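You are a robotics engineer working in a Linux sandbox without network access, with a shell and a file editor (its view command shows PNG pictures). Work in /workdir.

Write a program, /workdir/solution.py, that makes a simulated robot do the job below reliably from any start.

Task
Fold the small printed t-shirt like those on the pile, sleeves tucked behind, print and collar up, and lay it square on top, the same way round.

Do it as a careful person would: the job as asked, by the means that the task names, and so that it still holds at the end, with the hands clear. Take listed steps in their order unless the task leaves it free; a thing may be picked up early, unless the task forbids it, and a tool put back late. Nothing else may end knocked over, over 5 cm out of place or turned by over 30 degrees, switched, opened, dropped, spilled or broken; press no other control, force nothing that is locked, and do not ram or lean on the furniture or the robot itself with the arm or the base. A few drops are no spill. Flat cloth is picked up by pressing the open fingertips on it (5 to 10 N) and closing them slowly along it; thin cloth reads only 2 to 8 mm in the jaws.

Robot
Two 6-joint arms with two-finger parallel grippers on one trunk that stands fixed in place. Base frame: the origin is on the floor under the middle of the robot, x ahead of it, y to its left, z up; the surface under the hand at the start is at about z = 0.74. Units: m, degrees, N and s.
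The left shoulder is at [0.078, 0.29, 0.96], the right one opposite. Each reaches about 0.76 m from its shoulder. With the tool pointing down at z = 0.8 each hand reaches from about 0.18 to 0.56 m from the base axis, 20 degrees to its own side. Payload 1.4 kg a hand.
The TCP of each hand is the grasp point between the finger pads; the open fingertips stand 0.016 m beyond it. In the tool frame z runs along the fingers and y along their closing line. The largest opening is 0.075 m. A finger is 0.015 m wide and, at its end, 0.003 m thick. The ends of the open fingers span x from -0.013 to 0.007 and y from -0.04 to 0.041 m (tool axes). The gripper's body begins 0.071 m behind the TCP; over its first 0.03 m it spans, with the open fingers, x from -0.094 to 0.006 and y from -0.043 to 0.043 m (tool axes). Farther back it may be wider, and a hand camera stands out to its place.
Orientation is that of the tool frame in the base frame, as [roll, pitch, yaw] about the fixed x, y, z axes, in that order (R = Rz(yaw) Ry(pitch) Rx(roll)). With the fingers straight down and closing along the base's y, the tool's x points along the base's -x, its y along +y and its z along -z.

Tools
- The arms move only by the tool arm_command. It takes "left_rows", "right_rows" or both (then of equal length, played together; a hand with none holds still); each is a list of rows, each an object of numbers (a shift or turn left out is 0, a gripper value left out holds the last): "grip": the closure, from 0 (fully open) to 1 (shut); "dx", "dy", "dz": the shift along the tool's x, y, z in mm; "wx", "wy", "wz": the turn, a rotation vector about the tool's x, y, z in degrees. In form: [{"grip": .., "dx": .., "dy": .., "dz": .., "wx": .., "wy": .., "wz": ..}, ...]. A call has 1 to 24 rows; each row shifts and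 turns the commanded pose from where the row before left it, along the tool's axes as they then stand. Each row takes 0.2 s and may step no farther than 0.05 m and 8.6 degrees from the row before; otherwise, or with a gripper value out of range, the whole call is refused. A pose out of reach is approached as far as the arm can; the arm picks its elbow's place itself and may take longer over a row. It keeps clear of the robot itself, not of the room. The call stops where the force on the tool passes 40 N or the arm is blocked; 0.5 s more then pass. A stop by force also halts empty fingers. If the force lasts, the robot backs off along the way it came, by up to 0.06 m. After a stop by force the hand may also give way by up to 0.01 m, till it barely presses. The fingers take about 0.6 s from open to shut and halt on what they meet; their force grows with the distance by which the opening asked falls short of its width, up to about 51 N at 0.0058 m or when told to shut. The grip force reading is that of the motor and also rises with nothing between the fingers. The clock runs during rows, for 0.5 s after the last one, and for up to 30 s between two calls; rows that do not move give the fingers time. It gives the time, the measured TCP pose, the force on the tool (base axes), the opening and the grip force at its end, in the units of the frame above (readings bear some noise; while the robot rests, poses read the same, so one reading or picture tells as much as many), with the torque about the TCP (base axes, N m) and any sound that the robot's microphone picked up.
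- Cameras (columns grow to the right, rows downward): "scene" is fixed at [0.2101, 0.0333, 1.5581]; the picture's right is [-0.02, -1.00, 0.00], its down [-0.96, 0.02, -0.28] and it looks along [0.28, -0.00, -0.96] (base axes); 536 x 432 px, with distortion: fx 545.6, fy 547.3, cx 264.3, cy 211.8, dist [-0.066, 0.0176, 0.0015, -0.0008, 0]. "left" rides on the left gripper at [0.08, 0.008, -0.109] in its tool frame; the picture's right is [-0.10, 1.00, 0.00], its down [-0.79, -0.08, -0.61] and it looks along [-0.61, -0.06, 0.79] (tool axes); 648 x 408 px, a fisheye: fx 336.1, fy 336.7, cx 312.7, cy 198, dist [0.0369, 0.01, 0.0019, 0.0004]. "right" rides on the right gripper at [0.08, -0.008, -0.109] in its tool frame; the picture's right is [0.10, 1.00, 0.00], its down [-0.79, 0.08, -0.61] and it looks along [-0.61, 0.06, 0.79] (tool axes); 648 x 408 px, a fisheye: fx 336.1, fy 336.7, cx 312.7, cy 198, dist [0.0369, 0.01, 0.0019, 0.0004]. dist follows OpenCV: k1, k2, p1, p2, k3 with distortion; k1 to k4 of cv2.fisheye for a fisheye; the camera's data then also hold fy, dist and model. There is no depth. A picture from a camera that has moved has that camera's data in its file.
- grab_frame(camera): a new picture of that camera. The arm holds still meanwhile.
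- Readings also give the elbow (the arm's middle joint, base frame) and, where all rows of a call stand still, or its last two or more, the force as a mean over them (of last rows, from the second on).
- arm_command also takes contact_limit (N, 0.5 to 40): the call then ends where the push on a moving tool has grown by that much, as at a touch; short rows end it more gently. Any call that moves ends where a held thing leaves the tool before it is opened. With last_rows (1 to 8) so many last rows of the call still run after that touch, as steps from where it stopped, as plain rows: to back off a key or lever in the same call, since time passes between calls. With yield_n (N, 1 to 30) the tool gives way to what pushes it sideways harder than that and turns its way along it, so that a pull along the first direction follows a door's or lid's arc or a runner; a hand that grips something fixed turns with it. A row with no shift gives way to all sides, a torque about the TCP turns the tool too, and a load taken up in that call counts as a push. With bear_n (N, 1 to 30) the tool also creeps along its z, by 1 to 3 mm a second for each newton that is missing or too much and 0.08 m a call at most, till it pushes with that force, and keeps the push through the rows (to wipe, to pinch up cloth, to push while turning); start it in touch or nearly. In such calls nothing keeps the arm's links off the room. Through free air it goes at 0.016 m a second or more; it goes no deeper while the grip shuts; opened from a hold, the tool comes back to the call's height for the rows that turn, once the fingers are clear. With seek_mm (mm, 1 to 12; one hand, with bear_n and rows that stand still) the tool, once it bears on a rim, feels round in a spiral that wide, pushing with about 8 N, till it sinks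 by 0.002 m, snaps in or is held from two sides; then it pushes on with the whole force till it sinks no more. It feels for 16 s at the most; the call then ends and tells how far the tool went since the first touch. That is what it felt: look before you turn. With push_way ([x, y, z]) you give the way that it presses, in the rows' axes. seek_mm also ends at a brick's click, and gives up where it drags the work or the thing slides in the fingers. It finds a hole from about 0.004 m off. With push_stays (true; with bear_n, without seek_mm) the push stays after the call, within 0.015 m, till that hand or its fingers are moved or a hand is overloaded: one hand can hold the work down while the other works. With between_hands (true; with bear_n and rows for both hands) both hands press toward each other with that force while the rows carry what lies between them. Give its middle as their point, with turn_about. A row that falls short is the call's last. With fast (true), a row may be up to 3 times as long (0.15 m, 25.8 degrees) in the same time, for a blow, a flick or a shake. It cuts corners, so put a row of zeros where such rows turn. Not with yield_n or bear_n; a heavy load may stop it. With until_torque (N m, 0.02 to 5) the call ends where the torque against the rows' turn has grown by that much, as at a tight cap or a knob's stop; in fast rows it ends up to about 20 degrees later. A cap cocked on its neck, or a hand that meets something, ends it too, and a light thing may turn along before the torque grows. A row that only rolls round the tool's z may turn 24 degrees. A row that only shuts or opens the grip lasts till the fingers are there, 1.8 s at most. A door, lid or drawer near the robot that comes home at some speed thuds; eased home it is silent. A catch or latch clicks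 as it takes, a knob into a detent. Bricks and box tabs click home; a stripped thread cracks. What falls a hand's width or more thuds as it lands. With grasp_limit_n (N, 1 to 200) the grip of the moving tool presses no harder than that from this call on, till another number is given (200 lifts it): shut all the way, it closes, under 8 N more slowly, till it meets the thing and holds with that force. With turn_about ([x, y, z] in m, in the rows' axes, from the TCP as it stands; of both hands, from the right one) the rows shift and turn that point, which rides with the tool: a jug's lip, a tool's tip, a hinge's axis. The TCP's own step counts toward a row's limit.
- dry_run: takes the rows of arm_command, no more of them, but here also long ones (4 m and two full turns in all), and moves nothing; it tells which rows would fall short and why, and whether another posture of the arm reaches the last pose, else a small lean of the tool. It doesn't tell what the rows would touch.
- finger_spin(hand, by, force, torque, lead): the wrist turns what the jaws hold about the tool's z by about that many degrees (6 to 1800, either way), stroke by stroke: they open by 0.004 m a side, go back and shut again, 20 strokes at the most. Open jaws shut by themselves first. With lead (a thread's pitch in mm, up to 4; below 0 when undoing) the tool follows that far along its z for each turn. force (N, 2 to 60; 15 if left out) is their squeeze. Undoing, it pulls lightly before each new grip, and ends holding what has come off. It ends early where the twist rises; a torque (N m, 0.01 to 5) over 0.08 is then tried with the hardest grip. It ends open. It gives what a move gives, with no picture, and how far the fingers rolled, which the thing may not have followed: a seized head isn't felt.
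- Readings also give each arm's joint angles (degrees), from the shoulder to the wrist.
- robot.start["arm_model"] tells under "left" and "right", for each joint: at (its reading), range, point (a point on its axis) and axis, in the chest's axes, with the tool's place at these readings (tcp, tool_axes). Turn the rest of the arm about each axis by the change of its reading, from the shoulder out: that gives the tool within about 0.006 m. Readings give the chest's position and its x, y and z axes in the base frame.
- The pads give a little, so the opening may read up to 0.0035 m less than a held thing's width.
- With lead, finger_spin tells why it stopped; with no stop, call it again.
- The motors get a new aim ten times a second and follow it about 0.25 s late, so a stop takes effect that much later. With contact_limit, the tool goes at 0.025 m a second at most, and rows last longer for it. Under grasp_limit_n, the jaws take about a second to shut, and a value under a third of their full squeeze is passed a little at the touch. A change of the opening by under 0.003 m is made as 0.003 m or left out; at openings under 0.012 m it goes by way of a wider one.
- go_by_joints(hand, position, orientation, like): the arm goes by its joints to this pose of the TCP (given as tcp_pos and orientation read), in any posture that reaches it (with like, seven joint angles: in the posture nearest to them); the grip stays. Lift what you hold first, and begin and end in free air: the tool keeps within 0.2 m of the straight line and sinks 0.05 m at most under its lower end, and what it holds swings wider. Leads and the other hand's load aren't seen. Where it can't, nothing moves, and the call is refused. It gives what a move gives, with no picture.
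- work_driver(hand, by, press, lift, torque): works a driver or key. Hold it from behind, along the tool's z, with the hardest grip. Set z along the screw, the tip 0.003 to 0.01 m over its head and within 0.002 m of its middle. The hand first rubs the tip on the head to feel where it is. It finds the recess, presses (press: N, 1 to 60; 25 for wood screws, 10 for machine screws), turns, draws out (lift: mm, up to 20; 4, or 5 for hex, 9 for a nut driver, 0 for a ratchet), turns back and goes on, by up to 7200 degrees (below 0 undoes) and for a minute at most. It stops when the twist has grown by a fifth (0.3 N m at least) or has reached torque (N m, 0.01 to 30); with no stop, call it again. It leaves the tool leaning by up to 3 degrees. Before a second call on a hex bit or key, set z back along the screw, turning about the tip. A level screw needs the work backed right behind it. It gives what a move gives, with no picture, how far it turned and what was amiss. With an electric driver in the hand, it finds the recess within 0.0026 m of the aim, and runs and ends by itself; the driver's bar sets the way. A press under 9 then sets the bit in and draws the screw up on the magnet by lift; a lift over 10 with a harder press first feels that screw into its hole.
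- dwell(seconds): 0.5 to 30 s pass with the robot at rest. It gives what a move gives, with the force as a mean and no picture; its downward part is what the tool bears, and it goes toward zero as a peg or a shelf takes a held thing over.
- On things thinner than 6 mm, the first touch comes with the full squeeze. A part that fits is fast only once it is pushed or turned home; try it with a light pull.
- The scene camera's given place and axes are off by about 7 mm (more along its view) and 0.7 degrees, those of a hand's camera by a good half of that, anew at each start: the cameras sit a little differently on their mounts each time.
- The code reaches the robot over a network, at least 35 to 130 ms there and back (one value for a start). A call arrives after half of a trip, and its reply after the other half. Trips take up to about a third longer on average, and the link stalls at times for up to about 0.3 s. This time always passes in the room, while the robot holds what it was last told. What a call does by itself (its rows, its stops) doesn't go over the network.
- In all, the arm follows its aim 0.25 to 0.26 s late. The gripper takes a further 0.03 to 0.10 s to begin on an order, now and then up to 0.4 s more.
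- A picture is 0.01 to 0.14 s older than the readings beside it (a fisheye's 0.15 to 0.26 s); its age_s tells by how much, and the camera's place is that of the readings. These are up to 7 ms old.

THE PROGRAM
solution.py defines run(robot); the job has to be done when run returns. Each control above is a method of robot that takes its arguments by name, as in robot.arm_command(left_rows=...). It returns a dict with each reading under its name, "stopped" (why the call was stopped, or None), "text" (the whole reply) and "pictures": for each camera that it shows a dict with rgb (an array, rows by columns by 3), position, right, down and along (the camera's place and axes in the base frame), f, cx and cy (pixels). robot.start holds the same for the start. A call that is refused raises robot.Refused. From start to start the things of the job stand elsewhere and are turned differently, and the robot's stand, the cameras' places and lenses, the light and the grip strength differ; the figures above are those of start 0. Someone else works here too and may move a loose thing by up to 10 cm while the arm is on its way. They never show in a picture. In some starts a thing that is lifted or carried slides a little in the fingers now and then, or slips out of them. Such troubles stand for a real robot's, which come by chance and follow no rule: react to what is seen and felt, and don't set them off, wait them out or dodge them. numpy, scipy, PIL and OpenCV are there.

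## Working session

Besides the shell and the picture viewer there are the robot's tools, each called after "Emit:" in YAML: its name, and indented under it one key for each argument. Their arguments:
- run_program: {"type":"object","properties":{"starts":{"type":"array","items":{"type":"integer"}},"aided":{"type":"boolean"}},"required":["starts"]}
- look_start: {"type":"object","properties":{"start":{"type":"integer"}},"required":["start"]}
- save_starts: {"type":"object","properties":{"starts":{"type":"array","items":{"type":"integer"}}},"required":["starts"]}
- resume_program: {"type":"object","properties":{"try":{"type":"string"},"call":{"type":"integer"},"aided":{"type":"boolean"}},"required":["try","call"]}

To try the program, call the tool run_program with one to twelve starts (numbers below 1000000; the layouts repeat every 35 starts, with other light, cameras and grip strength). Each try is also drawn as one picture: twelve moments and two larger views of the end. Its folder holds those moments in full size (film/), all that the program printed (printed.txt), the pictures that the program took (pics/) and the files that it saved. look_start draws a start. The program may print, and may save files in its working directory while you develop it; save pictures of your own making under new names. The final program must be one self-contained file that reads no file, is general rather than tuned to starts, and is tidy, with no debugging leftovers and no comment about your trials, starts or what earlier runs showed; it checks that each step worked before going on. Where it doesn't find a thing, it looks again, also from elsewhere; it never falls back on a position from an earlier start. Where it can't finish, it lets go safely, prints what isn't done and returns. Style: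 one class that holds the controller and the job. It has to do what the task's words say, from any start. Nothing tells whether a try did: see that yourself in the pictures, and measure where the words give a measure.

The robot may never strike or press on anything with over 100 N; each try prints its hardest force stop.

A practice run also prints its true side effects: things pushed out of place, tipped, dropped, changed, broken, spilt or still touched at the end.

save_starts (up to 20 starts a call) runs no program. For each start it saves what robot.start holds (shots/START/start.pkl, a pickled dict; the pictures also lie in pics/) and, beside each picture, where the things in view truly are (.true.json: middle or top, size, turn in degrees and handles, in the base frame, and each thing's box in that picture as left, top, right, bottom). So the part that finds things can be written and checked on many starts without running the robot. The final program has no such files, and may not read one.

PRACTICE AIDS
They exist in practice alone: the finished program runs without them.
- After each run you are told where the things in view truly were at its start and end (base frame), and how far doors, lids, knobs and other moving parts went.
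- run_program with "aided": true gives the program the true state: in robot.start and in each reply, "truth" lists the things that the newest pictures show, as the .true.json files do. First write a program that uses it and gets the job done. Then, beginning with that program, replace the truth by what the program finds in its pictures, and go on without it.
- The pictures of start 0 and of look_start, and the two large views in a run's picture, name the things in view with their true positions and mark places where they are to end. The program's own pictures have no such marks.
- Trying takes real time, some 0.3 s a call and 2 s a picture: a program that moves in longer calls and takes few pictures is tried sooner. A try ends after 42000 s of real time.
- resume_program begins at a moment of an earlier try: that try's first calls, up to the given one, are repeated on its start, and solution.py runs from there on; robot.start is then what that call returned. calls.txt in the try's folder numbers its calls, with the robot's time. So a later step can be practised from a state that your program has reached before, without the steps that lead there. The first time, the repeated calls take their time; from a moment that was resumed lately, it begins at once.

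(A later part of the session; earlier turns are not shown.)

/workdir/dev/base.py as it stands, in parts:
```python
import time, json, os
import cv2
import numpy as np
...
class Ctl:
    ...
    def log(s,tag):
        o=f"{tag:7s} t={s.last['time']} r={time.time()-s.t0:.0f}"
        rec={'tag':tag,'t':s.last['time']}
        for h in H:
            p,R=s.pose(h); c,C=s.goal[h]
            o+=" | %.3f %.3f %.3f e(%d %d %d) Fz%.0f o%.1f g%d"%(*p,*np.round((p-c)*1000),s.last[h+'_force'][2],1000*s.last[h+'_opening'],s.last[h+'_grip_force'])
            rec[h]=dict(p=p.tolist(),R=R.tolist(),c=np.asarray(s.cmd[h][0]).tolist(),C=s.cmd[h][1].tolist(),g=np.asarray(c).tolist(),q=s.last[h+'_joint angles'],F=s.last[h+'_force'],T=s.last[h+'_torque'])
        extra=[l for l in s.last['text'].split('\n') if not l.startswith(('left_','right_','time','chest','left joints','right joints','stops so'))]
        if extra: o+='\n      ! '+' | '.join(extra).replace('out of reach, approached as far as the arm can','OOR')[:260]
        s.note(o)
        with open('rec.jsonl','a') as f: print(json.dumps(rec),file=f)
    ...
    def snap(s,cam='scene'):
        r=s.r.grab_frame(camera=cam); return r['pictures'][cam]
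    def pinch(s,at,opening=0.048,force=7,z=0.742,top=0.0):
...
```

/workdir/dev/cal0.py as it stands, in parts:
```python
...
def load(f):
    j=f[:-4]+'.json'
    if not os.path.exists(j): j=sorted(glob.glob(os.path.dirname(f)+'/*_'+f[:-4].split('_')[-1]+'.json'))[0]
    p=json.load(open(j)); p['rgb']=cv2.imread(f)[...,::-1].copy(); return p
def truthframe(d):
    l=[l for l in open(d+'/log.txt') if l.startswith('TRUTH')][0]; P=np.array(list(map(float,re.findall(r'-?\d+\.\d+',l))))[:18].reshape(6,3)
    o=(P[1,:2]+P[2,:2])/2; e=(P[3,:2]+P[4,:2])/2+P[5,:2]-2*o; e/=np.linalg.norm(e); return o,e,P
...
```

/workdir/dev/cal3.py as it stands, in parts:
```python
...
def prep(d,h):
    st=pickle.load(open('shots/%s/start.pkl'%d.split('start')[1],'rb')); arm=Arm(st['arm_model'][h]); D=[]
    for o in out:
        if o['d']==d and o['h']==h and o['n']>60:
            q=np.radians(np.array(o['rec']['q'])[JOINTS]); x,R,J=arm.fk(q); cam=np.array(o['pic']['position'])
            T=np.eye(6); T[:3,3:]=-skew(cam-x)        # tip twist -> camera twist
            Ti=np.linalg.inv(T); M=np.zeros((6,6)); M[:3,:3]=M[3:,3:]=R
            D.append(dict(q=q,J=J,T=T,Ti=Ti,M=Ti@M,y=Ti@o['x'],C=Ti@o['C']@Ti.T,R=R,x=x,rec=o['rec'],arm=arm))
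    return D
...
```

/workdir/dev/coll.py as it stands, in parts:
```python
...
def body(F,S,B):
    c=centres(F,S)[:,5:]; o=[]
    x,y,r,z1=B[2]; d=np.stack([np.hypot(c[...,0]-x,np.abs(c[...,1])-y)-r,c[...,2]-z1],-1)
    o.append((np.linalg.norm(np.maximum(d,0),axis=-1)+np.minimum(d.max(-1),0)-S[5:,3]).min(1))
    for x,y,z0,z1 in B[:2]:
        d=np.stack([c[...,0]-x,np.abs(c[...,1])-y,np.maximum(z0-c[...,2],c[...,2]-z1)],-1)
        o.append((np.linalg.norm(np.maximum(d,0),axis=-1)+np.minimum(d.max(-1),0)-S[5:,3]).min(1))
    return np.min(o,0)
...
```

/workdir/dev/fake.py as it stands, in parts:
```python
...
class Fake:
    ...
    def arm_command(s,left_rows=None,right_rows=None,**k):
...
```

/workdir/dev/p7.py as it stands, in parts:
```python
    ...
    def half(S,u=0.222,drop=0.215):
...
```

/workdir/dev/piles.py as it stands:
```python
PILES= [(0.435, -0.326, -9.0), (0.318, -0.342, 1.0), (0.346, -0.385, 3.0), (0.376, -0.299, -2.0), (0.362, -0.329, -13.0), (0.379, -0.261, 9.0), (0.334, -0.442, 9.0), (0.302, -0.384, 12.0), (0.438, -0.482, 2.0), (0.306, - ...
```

```bash
mkdir -p /workdir/src && cd /workdir && cat > src/a_head.py <<'EOF'
"""Folds the small printed t-shirt and lays it on the pile of folded ones.

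The shirt stays print up throughout. Both hands pinch it on a fold line, lift it and lay it down
again so that what hangs on the other side ends underneath: first one side, then the other, and
last the lower half, on the pile.

A frame is (x, y, heading in degrees) on the table. In it, u runs toward the collar and v to the left.
"""
import cv2
import numpy as np
from scipy import ndimage
from scipy.spatial.transform import Rotation

SIDE = {'left': 1, 'right': -1}
TABLE = 0.742
UP = np.array([0.0, 0.0, 1.0])

# The arm: joints in use, margins to their ends, friction and play (rad), stiffness (N m / rad).
JOINTS = [0, 1, 3, 4, 5, 6]
MARGIN = np.radians([[5, 5], [8, 8], [21, 6], [9, 9], [6, 6], [6, 6]])
FRICTION = np.radians([0.3, 1.0, 1.0, 1.9, 1.0, 1.3])
PLAY = np.radians([0, 0, 0, 0.35, 0.35, 0.35])
STIFFNESS = np.array([80, 80, 80, 12, 12, 12.0])
EASY_ELBOW = np.radians(38)

# The hand, in tool axes: the fingertips, the camera, and the corners of its body.
TIP = np.array([-0.003, 0, 0.016])
LENS = np.array([0.08, 0, -0.109])
BODY = np.array([(x, side * y, z) for side in (1, -1) for x, y, z in
                 [(0.1, 0.02, -0.12), (0, 0.06, -0.055), (-0.095, 0.058, -0.06), (0, 0.04, -0.14)]])

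# The left half of the flat shirt, from the middle of its hem, and of a folded one, from its centre.
FLAT_HALF = [(0, 0), (0, 0.1665), (0.26, 0.168), (0.249, 0.2045), (0.337, 0.2595), (0.346, 0.2523),
             (0.385, 0.193), (0.406, 0.153), (0.436, 0.0745), (0.441, 0.064), (0.45, 0.054),
             (0.442, 0.041), (0.4345, 0.015), (0.4345, 0)]
FOLDED_HALF = [(-0.1145, 0), (-0.1145, 0.085), (-0.105, 0.0945), (0.095, 0.0945), (0.105, 0.065),
               (0.1145, 0.054), (0.105, 0.04), (0.1, 0.015), (0.1, 0)]
HALF_WIDTH = 0.1665
PRINT_U = 0.333
FOLDED_LENGTH, FOLDED_WIDTH = 0.229, 0.189

# The estimated errors, as parts of one vector. A hand's are those of its joints (6), of the arm's
# place (3) and of its camera's mount (6). THING is the frame and height of what is looked at.
SCENE, THING, JITTER = slice(0, 6), slice(6, 10), slice(10, 16)
ERRORS = {'left': slice(16, 31), 'right': slice(31, 46)}


class Trouble(Exception):
    """A step didn't work."""


def spin(vector):
    return cv2.Rodrigues(np.asarray(vector, float))[0]


def unspin(matrix):
    return cv2.Rodrigues(matrix)[0].ravel()


def way(heading):
    return np.array([np.cos(np.radians(heading)), np.sin(np.radians(heading))])


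def heading_of(vector):
    return np.degrees(np.arctan2(vector[1], vector[0]))


def place(frame, u, v=0.0):
    """Base x and y of the frame's points (u, v)."""
    return frame[:2] + np.multiply.outer(u, way(frame[2])) + np.multiply.outer(v, way(frame[2] + 90))


def local(frame, point):
    """The (u, v) of a point in the frame."""
    return np.array([way(frame[2]), way(frame[2] + 90)]) @ (point[:2] - frame[:2])


def shifted(frame, u, v=0.0, turn=0.0):
    return np.r_[place(frame, u, v), frame[2] + turn]


def leaned(axes, heading, degrees):
    """Tool axes with the fingertips swung from straight down toward that heading."""
    return spin(np.r_[way(heading - 90), 0] * np.radians(degrees)) @ axes


def tool(yaw, tilt=0.0):
    """Tool axes for jaws that close across the heading yaw, with the fingers tilted along it."""
    return leaned(spin(UP * np.radians(yaw)) @ np.diag([-1.0, 1, -1]), yaw, tilt)


def whole(half):
    """The closed outline of which the left half is given."""
    return np.vstack([half, np.multiply(half[-2::-1], [1, -1])])


def edge_points(half, spacing=0.006):
    """Points along an outline and their outward normals."""
    corners, points, normals = whole(half), [], []
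    for start, end in zip(corners[:-1], corners[1:]):
        along = end - start
        count = int(np.linalg.norm(along) / spacing)
        points += [start + (k + 0.5) / count * along for k in range(count)]
        normals += [np.array([-along[1], along[0]]) / np.linalg.norm(along)] * count
    return np.array(points), np.array(normals)


def project(picture, points):
    """Pixels of points in the base frame; far outside the picture where the lens doesn't see them."""
    x, y, z = ((points - picture['position']) @ picture[axis] for axis in ('right', 'down', 'along'))
    k = picture['dist']
    if picture['model'] == 'fisheye':
        radius = np.maximum(np.hypot(x, y), 1e-9)
        angle = np.arctan2(radius, z)
        gain = angle * np.polyval([k[3], k[2], k[1], k[0], 1], angle ** 2) / radius
        column, row, seen = x * gain, y * gain, angle < 1.35
    else:
        a, b = x / np.maximum(z, 1e-3), y / np.maximum(z, 1e-3)
        square = a * a + b * b
        gain = np.polyval([k[4], k[1], k[0], 1], square)
        column = a * gain + 2 * k[2] * a * b + k[3] * (square + 2 * a * a)
        row = b * gain + k[2] * (square + 2 * b * b) + 2 * k[3] * a * b
        seen = square < 1
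    pixels = np.stack([picture['f'] * column + picture['cx'], picture['fy'] * row + picture['cy']], -1)
    return np.where(seen[..., None], pixels, -1000.0)


def sample(picture, pixels):
    """The picture's colours at these pixels; NaN outside it and on a hand camera's own fingers."""
    columns, rows = pixels[..., 0].astype('f4'), pixels[..., 1].astype('f4')
    colours = cv2.remap(picture['smooth'], columns, rows, cv2.INTER_LINEAR, borderValue=[np.nan] * 3)
    if picture['model'] == 'fisheye':
        aside = np.maximum(0, np.abs(columns - picture['cx']) - 18 - 1250 * picture['opening'])
        colours[rows - picture['cy'] > np.minimum(1.15 * aside - 55, 85)] = np.nan
    return colours


def top_view(picture, frame, height, us, vs):
    """The picture as seen from above, with a row for each u and a column for each v."""
    flat = place(frame, *np.meshgrid(us, vs, indexing='ij'))
    return sample(picture, project(picture, np.dstack([flat, np.full(flat.shape[:2], height)])))


def find_edges(picture, points, normals, reach):
    """Looks across each point's edge, within reach pixels, for a step from dark to light.

    Gives which were found, the direction looked in, and the edge's place along that direction.
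    """
    pixels = project(picture, points)
    along = project(picture, points + 0.002 * np.cross(UP, normals)) - pixels
    across = along[:, ::-1] * [-1, 1] / np.maximum(np.linalg.norm(along, axis=1, keepdims=True), 1e-9)
    offsets = np.arange(-reach - 3, reach + 4.0)
    light = sample(picture, pixels[:, None] + offsets[:, None] * across[:, None]).max(-1)
    steps = np.nan_to_num((light[:, 4:-2] - light[:, 2:-4]) * (light[:, 6:] + 8 > 1.45 * (light[:, :-6] + 8)))
    steps *= 1 - 0.5 * (offsets[3:-3] / reach) ** 2
    best = np.clip(steps.argmax(1), 1, 2 * reach - 1)
    before, peak, after = (steps[np.arange(len(best)), best + k] for k in (-1, 0, 1))
    found = (np.minimum(before, after) > 0) & (peak >= np.maximum(before, after))
    offset = best - reach + 0.5 * (before - after) / np.minimum(before - 2 * peak + after, -1e-6)
    return found & np.isfinite(light[:, reach + 3]), across, (pixels * across).sum(1) + offset


def find_prints(view, cell):
    """The coloured prints on dark cloth in a top view: (row, column, area, the cloth's brightness)."""
    view = np.nan_to_num(view)
    light = view.max(-1)
    colour = light - view.min(-1)
    vivid = (colour > 0.5 * light) & (colour > 45)
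    near = lambda metres: np.ones((2 * int(metres / cell / 2) + 1,) * 2, 'u1')
    labels, count = ndimage.label(cv2.morphologyEx(vivid.astype('u1'), cv2.MORPH_CLOSE, near(0.02)))
    prints = []
    for label in range(1, count + 1):
        blob = labels == label
        area = blob.sum() * cell ** 2
        if not 0.003 < area < 0.016:
            continue
        rim = (cv2.dilate(blob.astype('u1'), near(0.045)) > cv2.dilate(blob.astype('u1'), near(0.02))) & (light > 0)
        if rim.any() and np.percentile(light[rim], 75) < 0.5 * np.percentile(light[blob], 75):
            warmth = np.maximum(view[..., 0] - view[..., 2], 0) * blob
            prints.append((*ndimage.center_of_mass(warmth), area, np.median(light[rim])))
    return prints


def obstacles(point):
    """How deep a point lies in the table, the robot's stand and an arm's base, and the ways out."""
    yield TABLE + 0.026 - point[2], UP
    depths = np.array([0.185 - point[0], 0.46 - abs(point[1]), 0.882 - point[2]])
    face = depths.argmin()
    yield depths[face], np.eye(3)[face] * (np.sign(point[1]) if face == 1 else 1)
    out = np.array([point[0] - 0.055, point[1] - 0.3 * np.sign(point[1]), 0])
    if point[2] < 1.05:
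        yield 0.085 - np.linalg.norm(out), out / np.linalg.norm(out)


EOF
cat > src/b_arms.py <<'EOF'
class ShirtFolder:
    """The controller of the two arms, what their cameras measure, and the job."""

    def __init__(self, robot):
        self.robot, self.reading = robot, robot.start
        self.arms = {hand: self.arm_from(robot.start['arm_model'][hand]) for hand in SIDE}
        self.errors, self.doubt = np.zeros(46), np.zeros((46, 46))
        self.doubt[SCENE, SCENE] = np.diag([0.007, 0.007, 0.012, 0.012, 0.012, 0.012]) ** 2
        for hand in SIDE:
            spread = np.diag(np.r_[np.radians([0.3, 0.2, 0.25, 2.8, 1.6, 2.2]), [0.004] * 3, [0.003] * 3, [0.005] * 3])
            # The fingertips are nearly where they read in the posture of the start.
            spread[6:9, 3:6] = -self.chain(hand, self.joints(hand))[2][:3, 3:] @ spread[3:6, 3:6]
            self.doubt[ERRORS[hand], ERRORS[hand]] = spread @ spread.T
        self.commanded, self.goal, self.posture, self.pressing = {}, {}, {}, {}
        self.slack = {hand: np.zeros(6) for hand in SIDE}
        self.start_from_reading()

    # ---- The arms ----

    def arm_from(self, model):
        chest = np.array(self.reading['chest position'])
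        limits = np.radians(np.array(model['range'])[JOINTS])
        axes = np.array(model['axis'])[JOINTS]
        tool_axes = spin(unspin(np.array(model['tool_axes']).T))
        return {'at': np.radians(np.array(model['at'])[JOINTS]), 'points': np.array(model['point'])[JOINTS] + chest,
                'axes': axes / np.linalg.norm(axes, axis=1, keepdims=True), 'tool': tool_axes,
                'tip': model['tcp'] + chest + tool_axes @ TIP,
                'low': limits[:, 0] + MARGIN[:, 0], 'high': limits[:, 1] - MARGIN[:, 1]}

    def joints(self, hand):
        return np.radians(np.array(self.reading[hand + '_joint angles'])[JOINTS])

    def chain(self, hand, joints):
        """The fingertips' place, the tool's axes and their Jacobian, as the motors would read them."""
        arm = self.arms[hand]
        turn, shift, points, axes = np.eye(3), np.zeros(3), [], []
        for axis, point, angle in zip(arm['axes'], arm['points'], joints - arm['at']):
            points.append(turn @ point + shift)
            axes.append(turn @ axis)
            step = spin(axis * angle)
            turn, shift = turn @ step, shift + turn @ (point - step @ point)
        tip = turn @ arm['tip'] + shift
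        return tip, turn @ arm['tool'], np.hstack([np.cross(axes, tip - points), axes]).T

    def true_chain(self, hand, joints, errors=None):
        """The same as they truly are, by the estimated errors."""
        errors = (self.errors if errors is None else errors)[ERRORS[hand]]
        tip, axes, jacobian = self.chain(hand, joints + errors[:6])
        return tip + errors[6:9], axes, jacobian

    def distance(self, hand, point):
        """How far a point lies from the axis of that arm's base."""
        return np.linalg.norm(point[:2] - self.arms[hand]['points'][0, :2])

    def solve(self, hand, tip, axes, joints):
        """Joint angles that put the fingertips there. The tool's axes give way to reach and obstacles."""
        low, high = self.arms[hand]['low'], self.arms[hand]['high']
        weights = np.array([1, 1, 1, 0.02, 0.02, 0.02])
        joints = np.clip(joints, low, high)
        for _ in range(60):
            now, now_axes, jacobian = self.true_chain(hand, joints)
            misses = list(weights * np.r_[tip - now, unspin(axes @ now_axes.T)])
            slopes = list(jacobian * weights[:, None])
            if joints[2] < EASY_ELBOW:
                misses.append(0.02 * (EASY_ELBOW - joints[2]))
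                slopes.append(0.02 * np.eye(6)[2])
            for lever in (BODY - TIP) @ now_axes.T:
                for depth, out in obstacles(now + lever):
                    if depth > 0:
                        misses.append(0.3 * depth)
                        slopes.append(0.3 * np.r_[out, np.cross(lever, out)] @ jacobian)
            misses, slopes = np.array(misses), np.array(slopes)
            free, step = np.ones(6, bool), np.zeros(6)
            while free.any():
                part = slopes[:, free]
                step[free] = np.linalg.solve(part.T @ part + 1e-4 * np.eye(free.sum()),
                                             part.T @ (misses - slopes[:, ~free] @ step[~free]))
                beyond = free & ((joints + step < low) | (joints + step > high))
                if not beyond.any():
                    break
                step[beyond] = (np.clip(joints + step, low, high) - joints)[beyond]
                free &= ~beyond
            size = np.abs(step).max()
            joints = np.clip(joints + step * min(1, 0.25 / max(size, 1e-9)), low, high)
            if size < 4e-4:
                break
        return joints

    def start_from_reading(self):
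        """Takes the measured poses as the commanded ones, as the robot does after a stop."""
        for hand in SIDE:
            axes = Rotation.from_euler('xyz', self.reading[hand + '_orientation'], degrees=True).as_matrix()
            self.commanded[hand] = (np.array(self.reading[hand + '_tcp_pos']), axes)
            self.posture[hand], self.pressing[hand] = self.joints(hand), 0.0
            self.goal[hand] = self.true_chain(hand, self.posture[hand])[:2]

    def aim(self, hand, tip, axes, press):
        """The TCP pose to command so that the soft joints come to rest there, pressing down so hard."""
        joints = self.solve(hand, tip, axes, self.posture[hand])
        lever = self.true_chain(hand, joints)[2][2]
        give = -lever / STIFFNESS * min(press, 0.042 / (lever ** 2 / STIFFNESS).sum())
        moved = joints - self.posture[hand] + (give if press > self.pressing[hand] else 0)
        self.slack[hand] = np.clip(self.slack[hand] + moved / np.radians(0.8), -1, 1)
        self.posture[hand], self.pressing[hand] = joints, press
        tip, axes, _ = self.chain(hand, joints + (FRICTION + PLAY) * self.slack[hand] + give)
        return tip - axes @ TIP, axes

    def rows_to(self, hands, point):
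        """The rows that take these hands from their goals to a point of a path."""
        start = {hand: self.goal[hand] + (self.pressing[hand],) for hand in hands}
        for hand in hands:
            if hand in point:
                self.goal[hand] = (np.array(point[hand][0], float), point[hand][1])
        shift = {hand: self.goal[hand][0] - start[hand][0] for hand in hands}
        turn = {hand: unspin(start[hand][1].T @ self.goal[hand][1]) for hand in hands}
        count = int(np.ceil(max([point.get('rows', 1)]
                                + [np.linalg.norm(shift[hand]) / point.get('step', 0.045) for hand in hands]
                                + [np.linalg.norm(turn[hand]) / np.radians(7) for hand in hands]) - 1e-6))
        rows = []
        for share in np.arange(1, count + 1) / count:
            steps = {}
            for hand in hands:
                (tip, axes, press), (tcp, tcp_axes) = start[hand], self.commanded[hand]
                press += share * (point.get('press', 0) - press)
                self.commanded[hand] = self.aim(hand, tip + share * shift[hand], axes @ spin(share * turn[hand]), press)
                steps[hand] = (tcp_axes, self.commanded[hand][0] - tcp, unspin(tcp_axes.T @ self.commanded[hand][1]))
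            parts = 1 + int(max(max(np.linalg.norm(move) / 0.0495, np.linalg.norm(twist) / np.radians(8.5))
                                for _, move, twist in steps.values()))
            for part in range(parts):
                row = {}
                for hand, (axes, move, twist) in steps.items():
                    values = np.r_[1000 * move @ axes @ spin(twist * part / parts), np.degrees(twist)] / parts
                    row[hand] = dict(zip(('dx', 'dy', 'dz', 'wx', 'wy', 'wz'), values.tolist()))
                    if 'opening' in point:
                        row[hand]['grip'] = 1 - point['opening'] / 0.075
                rows.append(row)
        return rows

    def send(self, rows, **options):
        """Plays rows of both hands. Gives why the call ended early, or None."""
        self.reading = self.robot.arm_command(**{hand + '_rows': [row[hand] for row in rows] for hand in rows[0]},
                                              **options)
        return self.reading['stopped'] or ('out of reach' if 'out of reach' in self.reading['text'] else None)

    def move(self, *path):
        """Follows a path of points {hand: (fingertips' place, tool axes)}, taking it up again after a stop.

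        A point may also give the step (m) or least number of rows to it, the jaws' opening and a press (N).
        """
        hands = [hand for hand in SIDE if any(hand in point for point in path)]
        for _ in range(4):
            rows = [(index, row) for index, point in enumerate(path) for row in self.rows_to(hands, point)]
            for first in range(0, len(rows), 24):
                stop = self.send([row for _, row in rows[first:first + 24]])
                if stop:
                    break
            else:
                return
            self.start_from_reading()
            if 'reach' not in stop and 'blocked' not in stop:
                raise Trouble(stop)
            row = re.search(r'row (\d+)', self.reading['text'])
            path = path[rows[min(first + (int(row[1]) - 1 if row else 0), len(rows) - 1)][0]:]
        raise Trouble(stop)

    def set_jaws(self, hands, opening, **options):
        if self.send([{hand: {'grip': 1 - opening / 0.075} for hand in hands}], **options):
            self.start_from_reading()

EOF
cat > src/c_eyes.py <<'EOF'
    # ---- The cameras ----

    def look(self, camera):
        picture = dict(self.robot.grab_frame(camera=camera)['pictures'][camera], name=camera)
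        picture.update({key: np.array(picture[key], float) for key in ('position', 'right', 'down', 'along')})
        picture['smooth'] = cv2.GaussianBlur(picture['rgb'].astype('f4'), (0, 0), 0.9)
        if camera in SIDE:
            picture.update(joints=self.joints(camera), play=PLAY * self.slack[camera],
                           opening=self.reading[camera + '_opening'])
        return picture

    def corrected(self, picture, errors=None):
        """The picture with its camera's place and axes put right by the estimated errors."""
        errors = self.errors if errors is None else errors
        if picture['name'] in SIDE:
            hand, mount = picture['name'], errors[ERRORS[picture['name']]][9:]
            read_tip, read_axes, _ = self.chain(hand, picture['joints'])
            tip, axes, _ = self.true_chain(hand, picture['joints'] - picture['play'] + errors[JITTER], errors)
            position = tip + axes @ (read_axes.T @ (picture['position'] - read_tip) + mount[:3])
            turn = axes @ spin(mount[3:]) @ read_axes.T
        else:
            position, turn = picture['position'] + errors[SCENE][:3], spin(errors[SCENE][3:])
        return dict(picture, position=position, **{axis: turn @ picture[axis] for axis in ('right', 'down', 'along')})

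    def expect(self, frame, height, spread):
        """Makes a new thing the one that is looked at, with the spread of its x, y, heading and height."""
        self.errors[THING] = np.r_[frame, height]
        self.doubt[THING], self.doubt[:, THING] = 0, 0
        self.doubt[THING, THING] = np.diag(spread) ** 2

    def align(self, picture, half, thick=False):
        """Refines the thing's frame and the errors by its outline in the picture; tells whether that fitted.

        Of a thick thing only the edges count whose sides face away from the camera.
        """
        def laid(errors):
            frame, height = errors[THING][:3], errors[THING][3]
            return np.c_[place(frame, *outline.T), np.full(len(outline), height)]

        def offsets(errors):
            return ((project(self.corrected(picture, errors), laid(errors)) * across).sum(1) - edges)[found]

        outline, normals = edge_points(half)
        doubt = self.doubt.copy()
        doubt[JITTER], doubt[:, JITTER] = 0, 0
        doubt[JITTER, JITTER] = np.eye(6) * np.radians(0.25) ** 2
        prior, before = np.linalg.inv(doubt), self.errors.copy()
        before[JITTER] = 0
        errors = before.copy()
        own = np.r_[THING, JITTER, ERRORS[picture['name']]] if picture['name'] in SIDE else np.r_[THING, SCENE]
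        for reach in (45, 35, 25, 15, 8, 5, 4):
            view, points = self.corrected(picture, errors), laid(errors)
            outward = np.c_[place(np.r_[0, 0, errors[THING][2]], *normals.T), np.zeros(len(points))]
            found, across, edges = find_edges(view, points, outward, reach)
            shown = np.isfinite(sample(view, project(view, points)[None])[0, :, 0])
            if thick:
                shown &= ((points - view['position']) * outward).sum(1) > 0.05
            found &= shown
            if found.sum() < 20:
                return False
            scale, slopes = max(0.8, reach / 6), np.zeros((found.sum(), len(errors)))
            misses = offsets(errors)
            for k in own:
                slopes[:, k] = (offsets(errors + 1e-5 * np.eye(len(errors))[k]) - misses) / 1e-5
            for _ in range(3):
                weights = 1 / (1 + (misses / scale) ** 2) / (3 * scale) ** 2
                information = prior + slopes.T @ (slopes * weights[:, None])
                errors -= np.linalg.solve(information, slopes.T @ (weights * misses) + prior @ (errors - before))
                misses = offsets(errors)
        if (np.abs(misses) < 2).sum() < 0.6 * shown.sum():
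            return False
        errors[JITTER] = 0
        self.errors, self.doubt = errors, np.linalg.inv(information)
        return True

    def prints_in(self, picture, height):
        """The prints that a picture shows, taken to lie at that height: (place, area, the cloth's brightness)."""
        cell = 0.003
        xs, ys = np.arange(0.15, 0.9, cell), np.arange(-0.75, 0.5, cell)
        view = top_view(self.corrected(picture), np.zeros(3), height, xs, ys)
        return [(np.array([xs[0], ys[0]]) + cell * np.array([row, column]), area, level)
                for row, column, area, level in find_prints(view, cell)]

    def best_fit(self, picture, height, half, print_u):
        """The frame in which an outline round one of the picture's prints is darkest inside and lightest outside."""
        outline, normals = edge_points(half)
        view, best = self.corrected(picture), (0.0, None)
        for centre, _, level in self.prints_in(picture, height):
            for heading in range(-180, 180, 3):
                frame = shifted(np.r_[centre, heading], -print_u)
                rims = np.array([place(frame, *(outline + out * normals).T) for out in (-0.018, 0.018)])
                light = sample(view, project(view, np.dstack([rims, np.full(rims.shape[:2], height)]))).max(-1)
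                score = np.mean((light[0] < 1.5 * level) & (light[1] > 1.5 * level))
                best = max(best, (score, frame), key=lambda pair: pair[0])
        return best

EOF
sed -i 's/^import cv2$/import re\n\nimport cv2/' src/a_head.py
cat > dev/off.py <<'EOF'
# offline helpers: the folder class on recorded pictures
import sys,glob,json,pickle,numpy as np,cv2,re,os
sys.path.insert(0,'/workdir/dev'); from cal0 import load,truthframe
exec(''.join(open(f'/workdir/src/{f}').read() for f in ('a_head.py','b_arms.py','c_eyes.py')))
exec(open('/workdir/dev/piles.py').read())
np.set_printoptions(precision=1,suppress=True,linewidth=220)
class Stub:
    def __init__(s,n): s.start=pickle.load(open(f'/workdir/shots/{n%35}/start.pkl','rb'))
    def grab_frame(s,camera): return {'pictures':{camera:load(s.f)}}
def pic(c,f,rec=None,prev=None):
    c.robot.f=f; cam=f[:-4].split('_')[-1]
    if rec:
        c.reading=dict(c.reading); c.reading[cam+'_joint angles']=rec[cam]['q']; c.reading[cam+'_opening']=0.075
        c.slack[cam]=np.clip((np.array(rec[cam]['q'])-prev[cam]['q'])[JOINTS]/0.8,-1,1)
    return c.look(cam)
def run14(d):
    n=int(d.split('start')[1]); c=ShirtFolder(Stub(n)); recs=[json.loads(l) for l in open(d+'/rec.jsonl')]; P={}
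    for h in SIDE:
        fs=sorted(glob.glob(d+f'/pics/*_{h}.png'))[1:]; ks=[i for i,r in enumerate(recs) if r['tag']=='pic_'+h]
        P[h]=[pic(c,f,recs[k],recs[k-1]) for f,k in zip(fs,ks)]
    return n,c,pic(c,sorted(glob.glob(d+'/pics/*_scene.png'))[1]),P
EOF
cat > dev/t1.py <<'EOF'
exec(open('/workdir/dev/off.py').read()); import time
WORK=lambda sg:[([.26,.08*sg,.742],tool(-15*sg,-10)),([.61,.0,.742],tool(15*sg,35)),([.44,-.04+.05*sg,.742],tool(-90*sg,35)),([.45,-.33,1.0],tool(-70*sg,50)),([.26,-.33,.82],tool(-90*sg,40))]
keep={}
for d in sorted(glob.glob('runs/014_*')):
    n,c,S,P=run14(d); o,e,_=truthframe(d); T=np.r_[o,heading_of(e)]; t=time.time()
    sc,F=c.best_fit(S,TABLE,FLAT_HALF,PRINT_U); c.expect(F,TABLE,[.03,.03,5,.001]); ok=c.align(S,FLAT_HALF)
    print(n,'score %.2f'%sc,ok,'guess',(F-T)*[1000,1000,1],'scene only',(c.errors[THING][:3]-T)*[1000,1000,1],'print',local(c.errors[THING][:3],c.prints_in(S,TABLE)[0][0])*1000,'%.1fs'%(time.time()-t))
    e0,d0=c.errors.copy(),c.doubt.copy(); res=[]
    for sub in (slice(0,None,4),slice(1,None,4),slice(2,None,4),slice(None)):
        c.errors,c.doubt=e0.copy(),d0.copy(); t=time.time(); oks=[c.align(p,FLAT_HALF) for h in SIDE for p in P[h][sub]]
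        res.append(c.errors.copy()); print('   ',sum(oks),len(oks),(c.errors[THING][:3]-T)*[1000,1000,1],[np.degrees(c.errors[ERRORS[h]][3:6]) for h in SIDE],'%.1fs'%(time.time()-t))
    keep[n]=(c.errors.copy(),c.doubt.copy())
    for h,sg in SIDE.items():
        qs=[c.solve(h,np.array(p),R,c.posture[h]) for p,R in WORK(sg)]
        print('     ',h[0],*[np.round([1000*np.linalg.norm(c.true_chain(h,q,r)[0]-r[THING][:3]*[1,1,0]*(k<4)-c.true_chain(h,q)[0]+res[3][THING][:3]*[1,1,0]*(k<4)) for q in qs]) for k,r in enumerate(res[:3]+[0*e0+np.r_[np.zeros(6),res[3][THING],np.zeros(36)]])])
pickle.dump(keep,open('/tmp/keep.pkl','wb'))
EOF
OMP_NUM_THREADS=1 python3 dev/t1.py
```

```text
0 score 0.98 True guess [3.8 8.5 1.3] scene only [2.3 6.1 0.5] print [ 233.7 -445.4] 0.3s
    13 13 [1.8 0.1 0.1] [array([-2.4, -0.4,  2.8]), array([-2. ,  1. , -0.2])] 2.2s
    12 13 [ 3.7  3.1 -0.3] [array([-2.2, -0.7,  2.2]), array([-2.8,  1.2, -0.1])] 2.0s
    11 12 [ 2.9  2.6 -0.5] [array([-2.5, -0.5,  2. ]), array([-2.2,  1.1,  0.2])] 1.8s
    47 49 [ 0.9  1.6 -0.4] [array([-2.4, -0.5,  2.2]), array([-2.3,  1. ,  0.1])] 7.8s
      l [4. 5. 5. 7. 6.] [2. 3. 3. 3. 3.] [3. 4. 3. 5. 5.] [ 6.  7.  6. 14. 12.]
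      r [3. 3. 3. 3. 3.] [5. 7. 6. 8. 8.] [4. 4. 4. 4. 4.] [8. 7. 4. 5. 6.]
12 score 1.00 True guess [-6.7  4.4 -0.2] scene only [-5.   3.3 -0.6] print [ 182.6 -409.2] 0.2s
    13 13 [-0.9  0.3 -0.5] [array([-0.1, -1.7,  0.7]), array([1. , 2.4, 1.3])] 2.0s
    13 13 [-0.2  1.2 -0.5] [array([-0.5, -1.6,  0.3]), array([1. , 2.5, 0.9])] 1.9s
    11 12 [ 1.1  0.9 -0.4] [array([-0.4, -1.8,  0.1]), array([0.9, 3. , 0.8])] 1.6s
    47 49 [-1.9  1.5 -0.6] [array([-0.6, -2. ,  0.3]), array([0.9, 2.6, 1.2])] 6.4s
      l [4. 3. 3. 3. 3.] [2. 4. 3. 5. 4.] [2. 4. 3. 4. 3.] [ 7.  5.  7.  9. 10.]
      r [1. 1. 1. 0. 1.] [1. 2. 2. 2. 2.] [3. 4. 2. 4. 4.] [4. 5. 6. 9. 9.]
14 score 0.99 True guess [-11.9   3.    0.4] scene only [-0.1  2.8  0.2] print [ 165.3 -426.4] 0.2s
    12 13 [-1.5  2.1  0.3] [array([-1.1,  1.5,  1.1]), array([-0.7, -0.2, -0.4])] 1.8s
    13 13 [-0.6  2.7 -0.2] [array([-1.2,  1.5,  0.7]), array([-0.7, -0.4,  0.5])] 2.0s
    11 12 [0.3 1.4 0.4] [array([-1.9,  1.6,  1.3]), array([-1.2, -0. , -0.6])] 1.7s
    46 49 [-1.6  1.4  0.3] [array([-1.4,  1.5,  1.3]), array([-1.1, -0.3, -0.2])] 7.1s
      l [2. 2. 2. 3. 3.] [2. 1. 3. 3. 3.] [4. 3. 3. 4. 4.] [4. 3. 3. 6. 5.]
      r [2. 2. 1. 1. 1.] [2. 2. 3. 2. 2.] [1. 1. 1. 2. 2.] [4. 4. 4. 2. 1.]
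22 score 0.99 True guess [-13.9   9.7   0.4] scene only [-9.9  2.8  0.9] print [329.3   0.7] 0.2s
    11 13 [-0.5 -5.   0.4] [array([-1.6,  0.4, -0.4]), array([-6.5,  2.1, -0. ])] 1.7s
    11 13 [ 0.1 -4.8 -0. ] [array([-1.9,  0.7, -0.8]), array([-6.9,  1.8,  0.1])] 2.0s
    12 12 [-1.4 -4.6  0.2] [array([-1.7,  0.7, -0.5]), array([-5.7,  1.8, -0. ])] 1.8s
    44 49 [-0.2 -4.3 -0.1] [array([-1.7,  0.5, -0.7]), array([-6.3,  2.2,  0.3])] 6.9s
      l [2. 2. 2. 3. 2.] [2. 2. 2. 2. 2.] [3. 3. 3. 3. 3.] [ 7.  7.  6. 11. 11.]
      r [1. 2. 2. 2. 1.] [3. 6. 5. 5. 4.] [2. 2. 2. 2. 3.] [12. 23.  7. 16. 20.]
24 score 0.99 True guess [4.  0.6 1.1] scene only [3.1 2.6 0.5] print [ 127.2 -462.8] 0.2s
    13 13 [-0.6 -4.8 -0.5] [array([ 3.4,  0.7, -1.4]), array([-3.9,  1.4,  1.5])] 2.1s
    12 13 [ 0.1 -7.   0.5] [array([ 3.2,  0.9, -0.6]), array([-4. ,  1.1,  0.6])] 1.9s
    12 12 [ 0.8 -6.7 -0.2] [array([ 3.3,  0.8, -1. ]), array([-4.1,  1.1,  1.1])] 2.0s
    47 49 [ 0.3 -6.1 -0.3] [array([ 3.1,  0.7, -1.2]), array([-3.8,  1.3,  1.3])] 8.0s
      l [2. 2. 2. 3. 3.] [2. 2. 2. 2. 2.] [1. 1. 1. 1. 1.] [ 5.  9.  9. 21. 17.]
      r [3. 3. 3. 2. 3.] [1. 1. 1. 1. 1.] [1. 1. 1. 0. 1.] [ 4. 13.  6. 14. 17.]
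3 score 0.94 True guess [ 2.6 -2.3 -0. ] scene only [ 9.2 -4.  -0.2] print [  94.4 -403.3] 0.2s
    12 13 [ 0.2 -2.  -0.1] [array([ 2.4, -0.5,  1.2]), array([ 0.6,  1.5, -1.4])] 1.9s
    13 13 [ 2.3 -1.  -0.2] [array([ 2.6, -0.3,  1.1]), array([ 0.9,  1.5, -1.4])] 2.2s
    11 12 [ 1.2 -2.6 -0. ] [array([ 3.3, -0.4,  1.4]), array([ 0.7,  1.5, -1.5])] 1.8s
    46 49 [-0.  -2.1 -0. ] [array([ 2.5, -0.2,  1.3]), array([ 0.6,  1.5, -1.6])] 7.5s
      l [2. 3. 3. 4. 3.] [4. 4. 4. 4. 4.] [3. 2. 2. 4. 4.] [ 8. 10.  9. 17. 16.]
      r [2. 2. 2. 1. 1.] [2. 2. 2. 2. 1.] [3. 4. 3. 3. 2.] [6. 8. 7. 6. 5.]
5 score 0.97 True guess [-4.4  1.2 -0.8] scene only [-6.6  0.1 -0.4] print [ 183.4 -440.5] 0.4s
    13 13 [-3.5 -1.6 -0.3] [array([ 0.4, -0.1,  0.7]), array([-0.2,  1.9, -2.2])] 2.5s
    13 13 [-2.7 -2.8 -0.3] [array([1. , 0.2, 0.6]), array([-0.8,  2.2, -2.3])] 2.0s
    11 12 [-1.6 -1.2 -0.6] [array([0.9, 0.1, 0.2]), array([-0.4,  2.3, -1.8])] 1.7s
    48 49 [-3.4 -2.3 -0.2] [array([0.6, 0.3, 0.9]), array([-0.7,  2. , -2.3])] 7.9s
      l [2. 2. 3. 3. 3.] [1. 1. 1. 0. 1.] [2. 1. 2. 2. 2.] [5. 7. 7. 9. 8.]
      r [1. 0. 1. 1. 1.] [3. 3. 2. 1. 1.] [3. 4. 3. 4. 3.] [4. 3. 5. 8. 8.]
8 score 0.99 True guess [18.8 10.8 -0.6] scene only [1.7 1.4 0.1] print [331.2   0.1] 0.1s
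    13 13 [-3.9 -6.4  0.5] [array([ 2.9,  1.5, -5.1]), array([-2.1, -0.9,  2.6])] 2.1s
    12 13 [-4.  -8.3  0.4] [array([ 2.4,  1.3, -5.4]), array([-1.5, -0.1,  2.6])] 2.0s
    12 12 [-5.1 -6.9  0.2] [array([ 3.3,  1.1, -5.4]), array([-1.7, -0.3,  2.8])] 1.9s
    48 49 [-3.3 -6.8  0.3] [array([ 2.8,  1.3, -5.4]), array([-2. , -0.5,  2.8])] 7.7s
      l [1. 1. 2. 2. 2.] [2. 1. 1. 2. 1.] [3. 3. 3. 4. 4.] [ 3. 10. 10. 21. 17.]
      r [2. 2. 3. 3. 4.] [4. 4. 4. 5. 4.] [3. 3. 3. 2. 2.] [5. 2. 4. 8. 8.]
```

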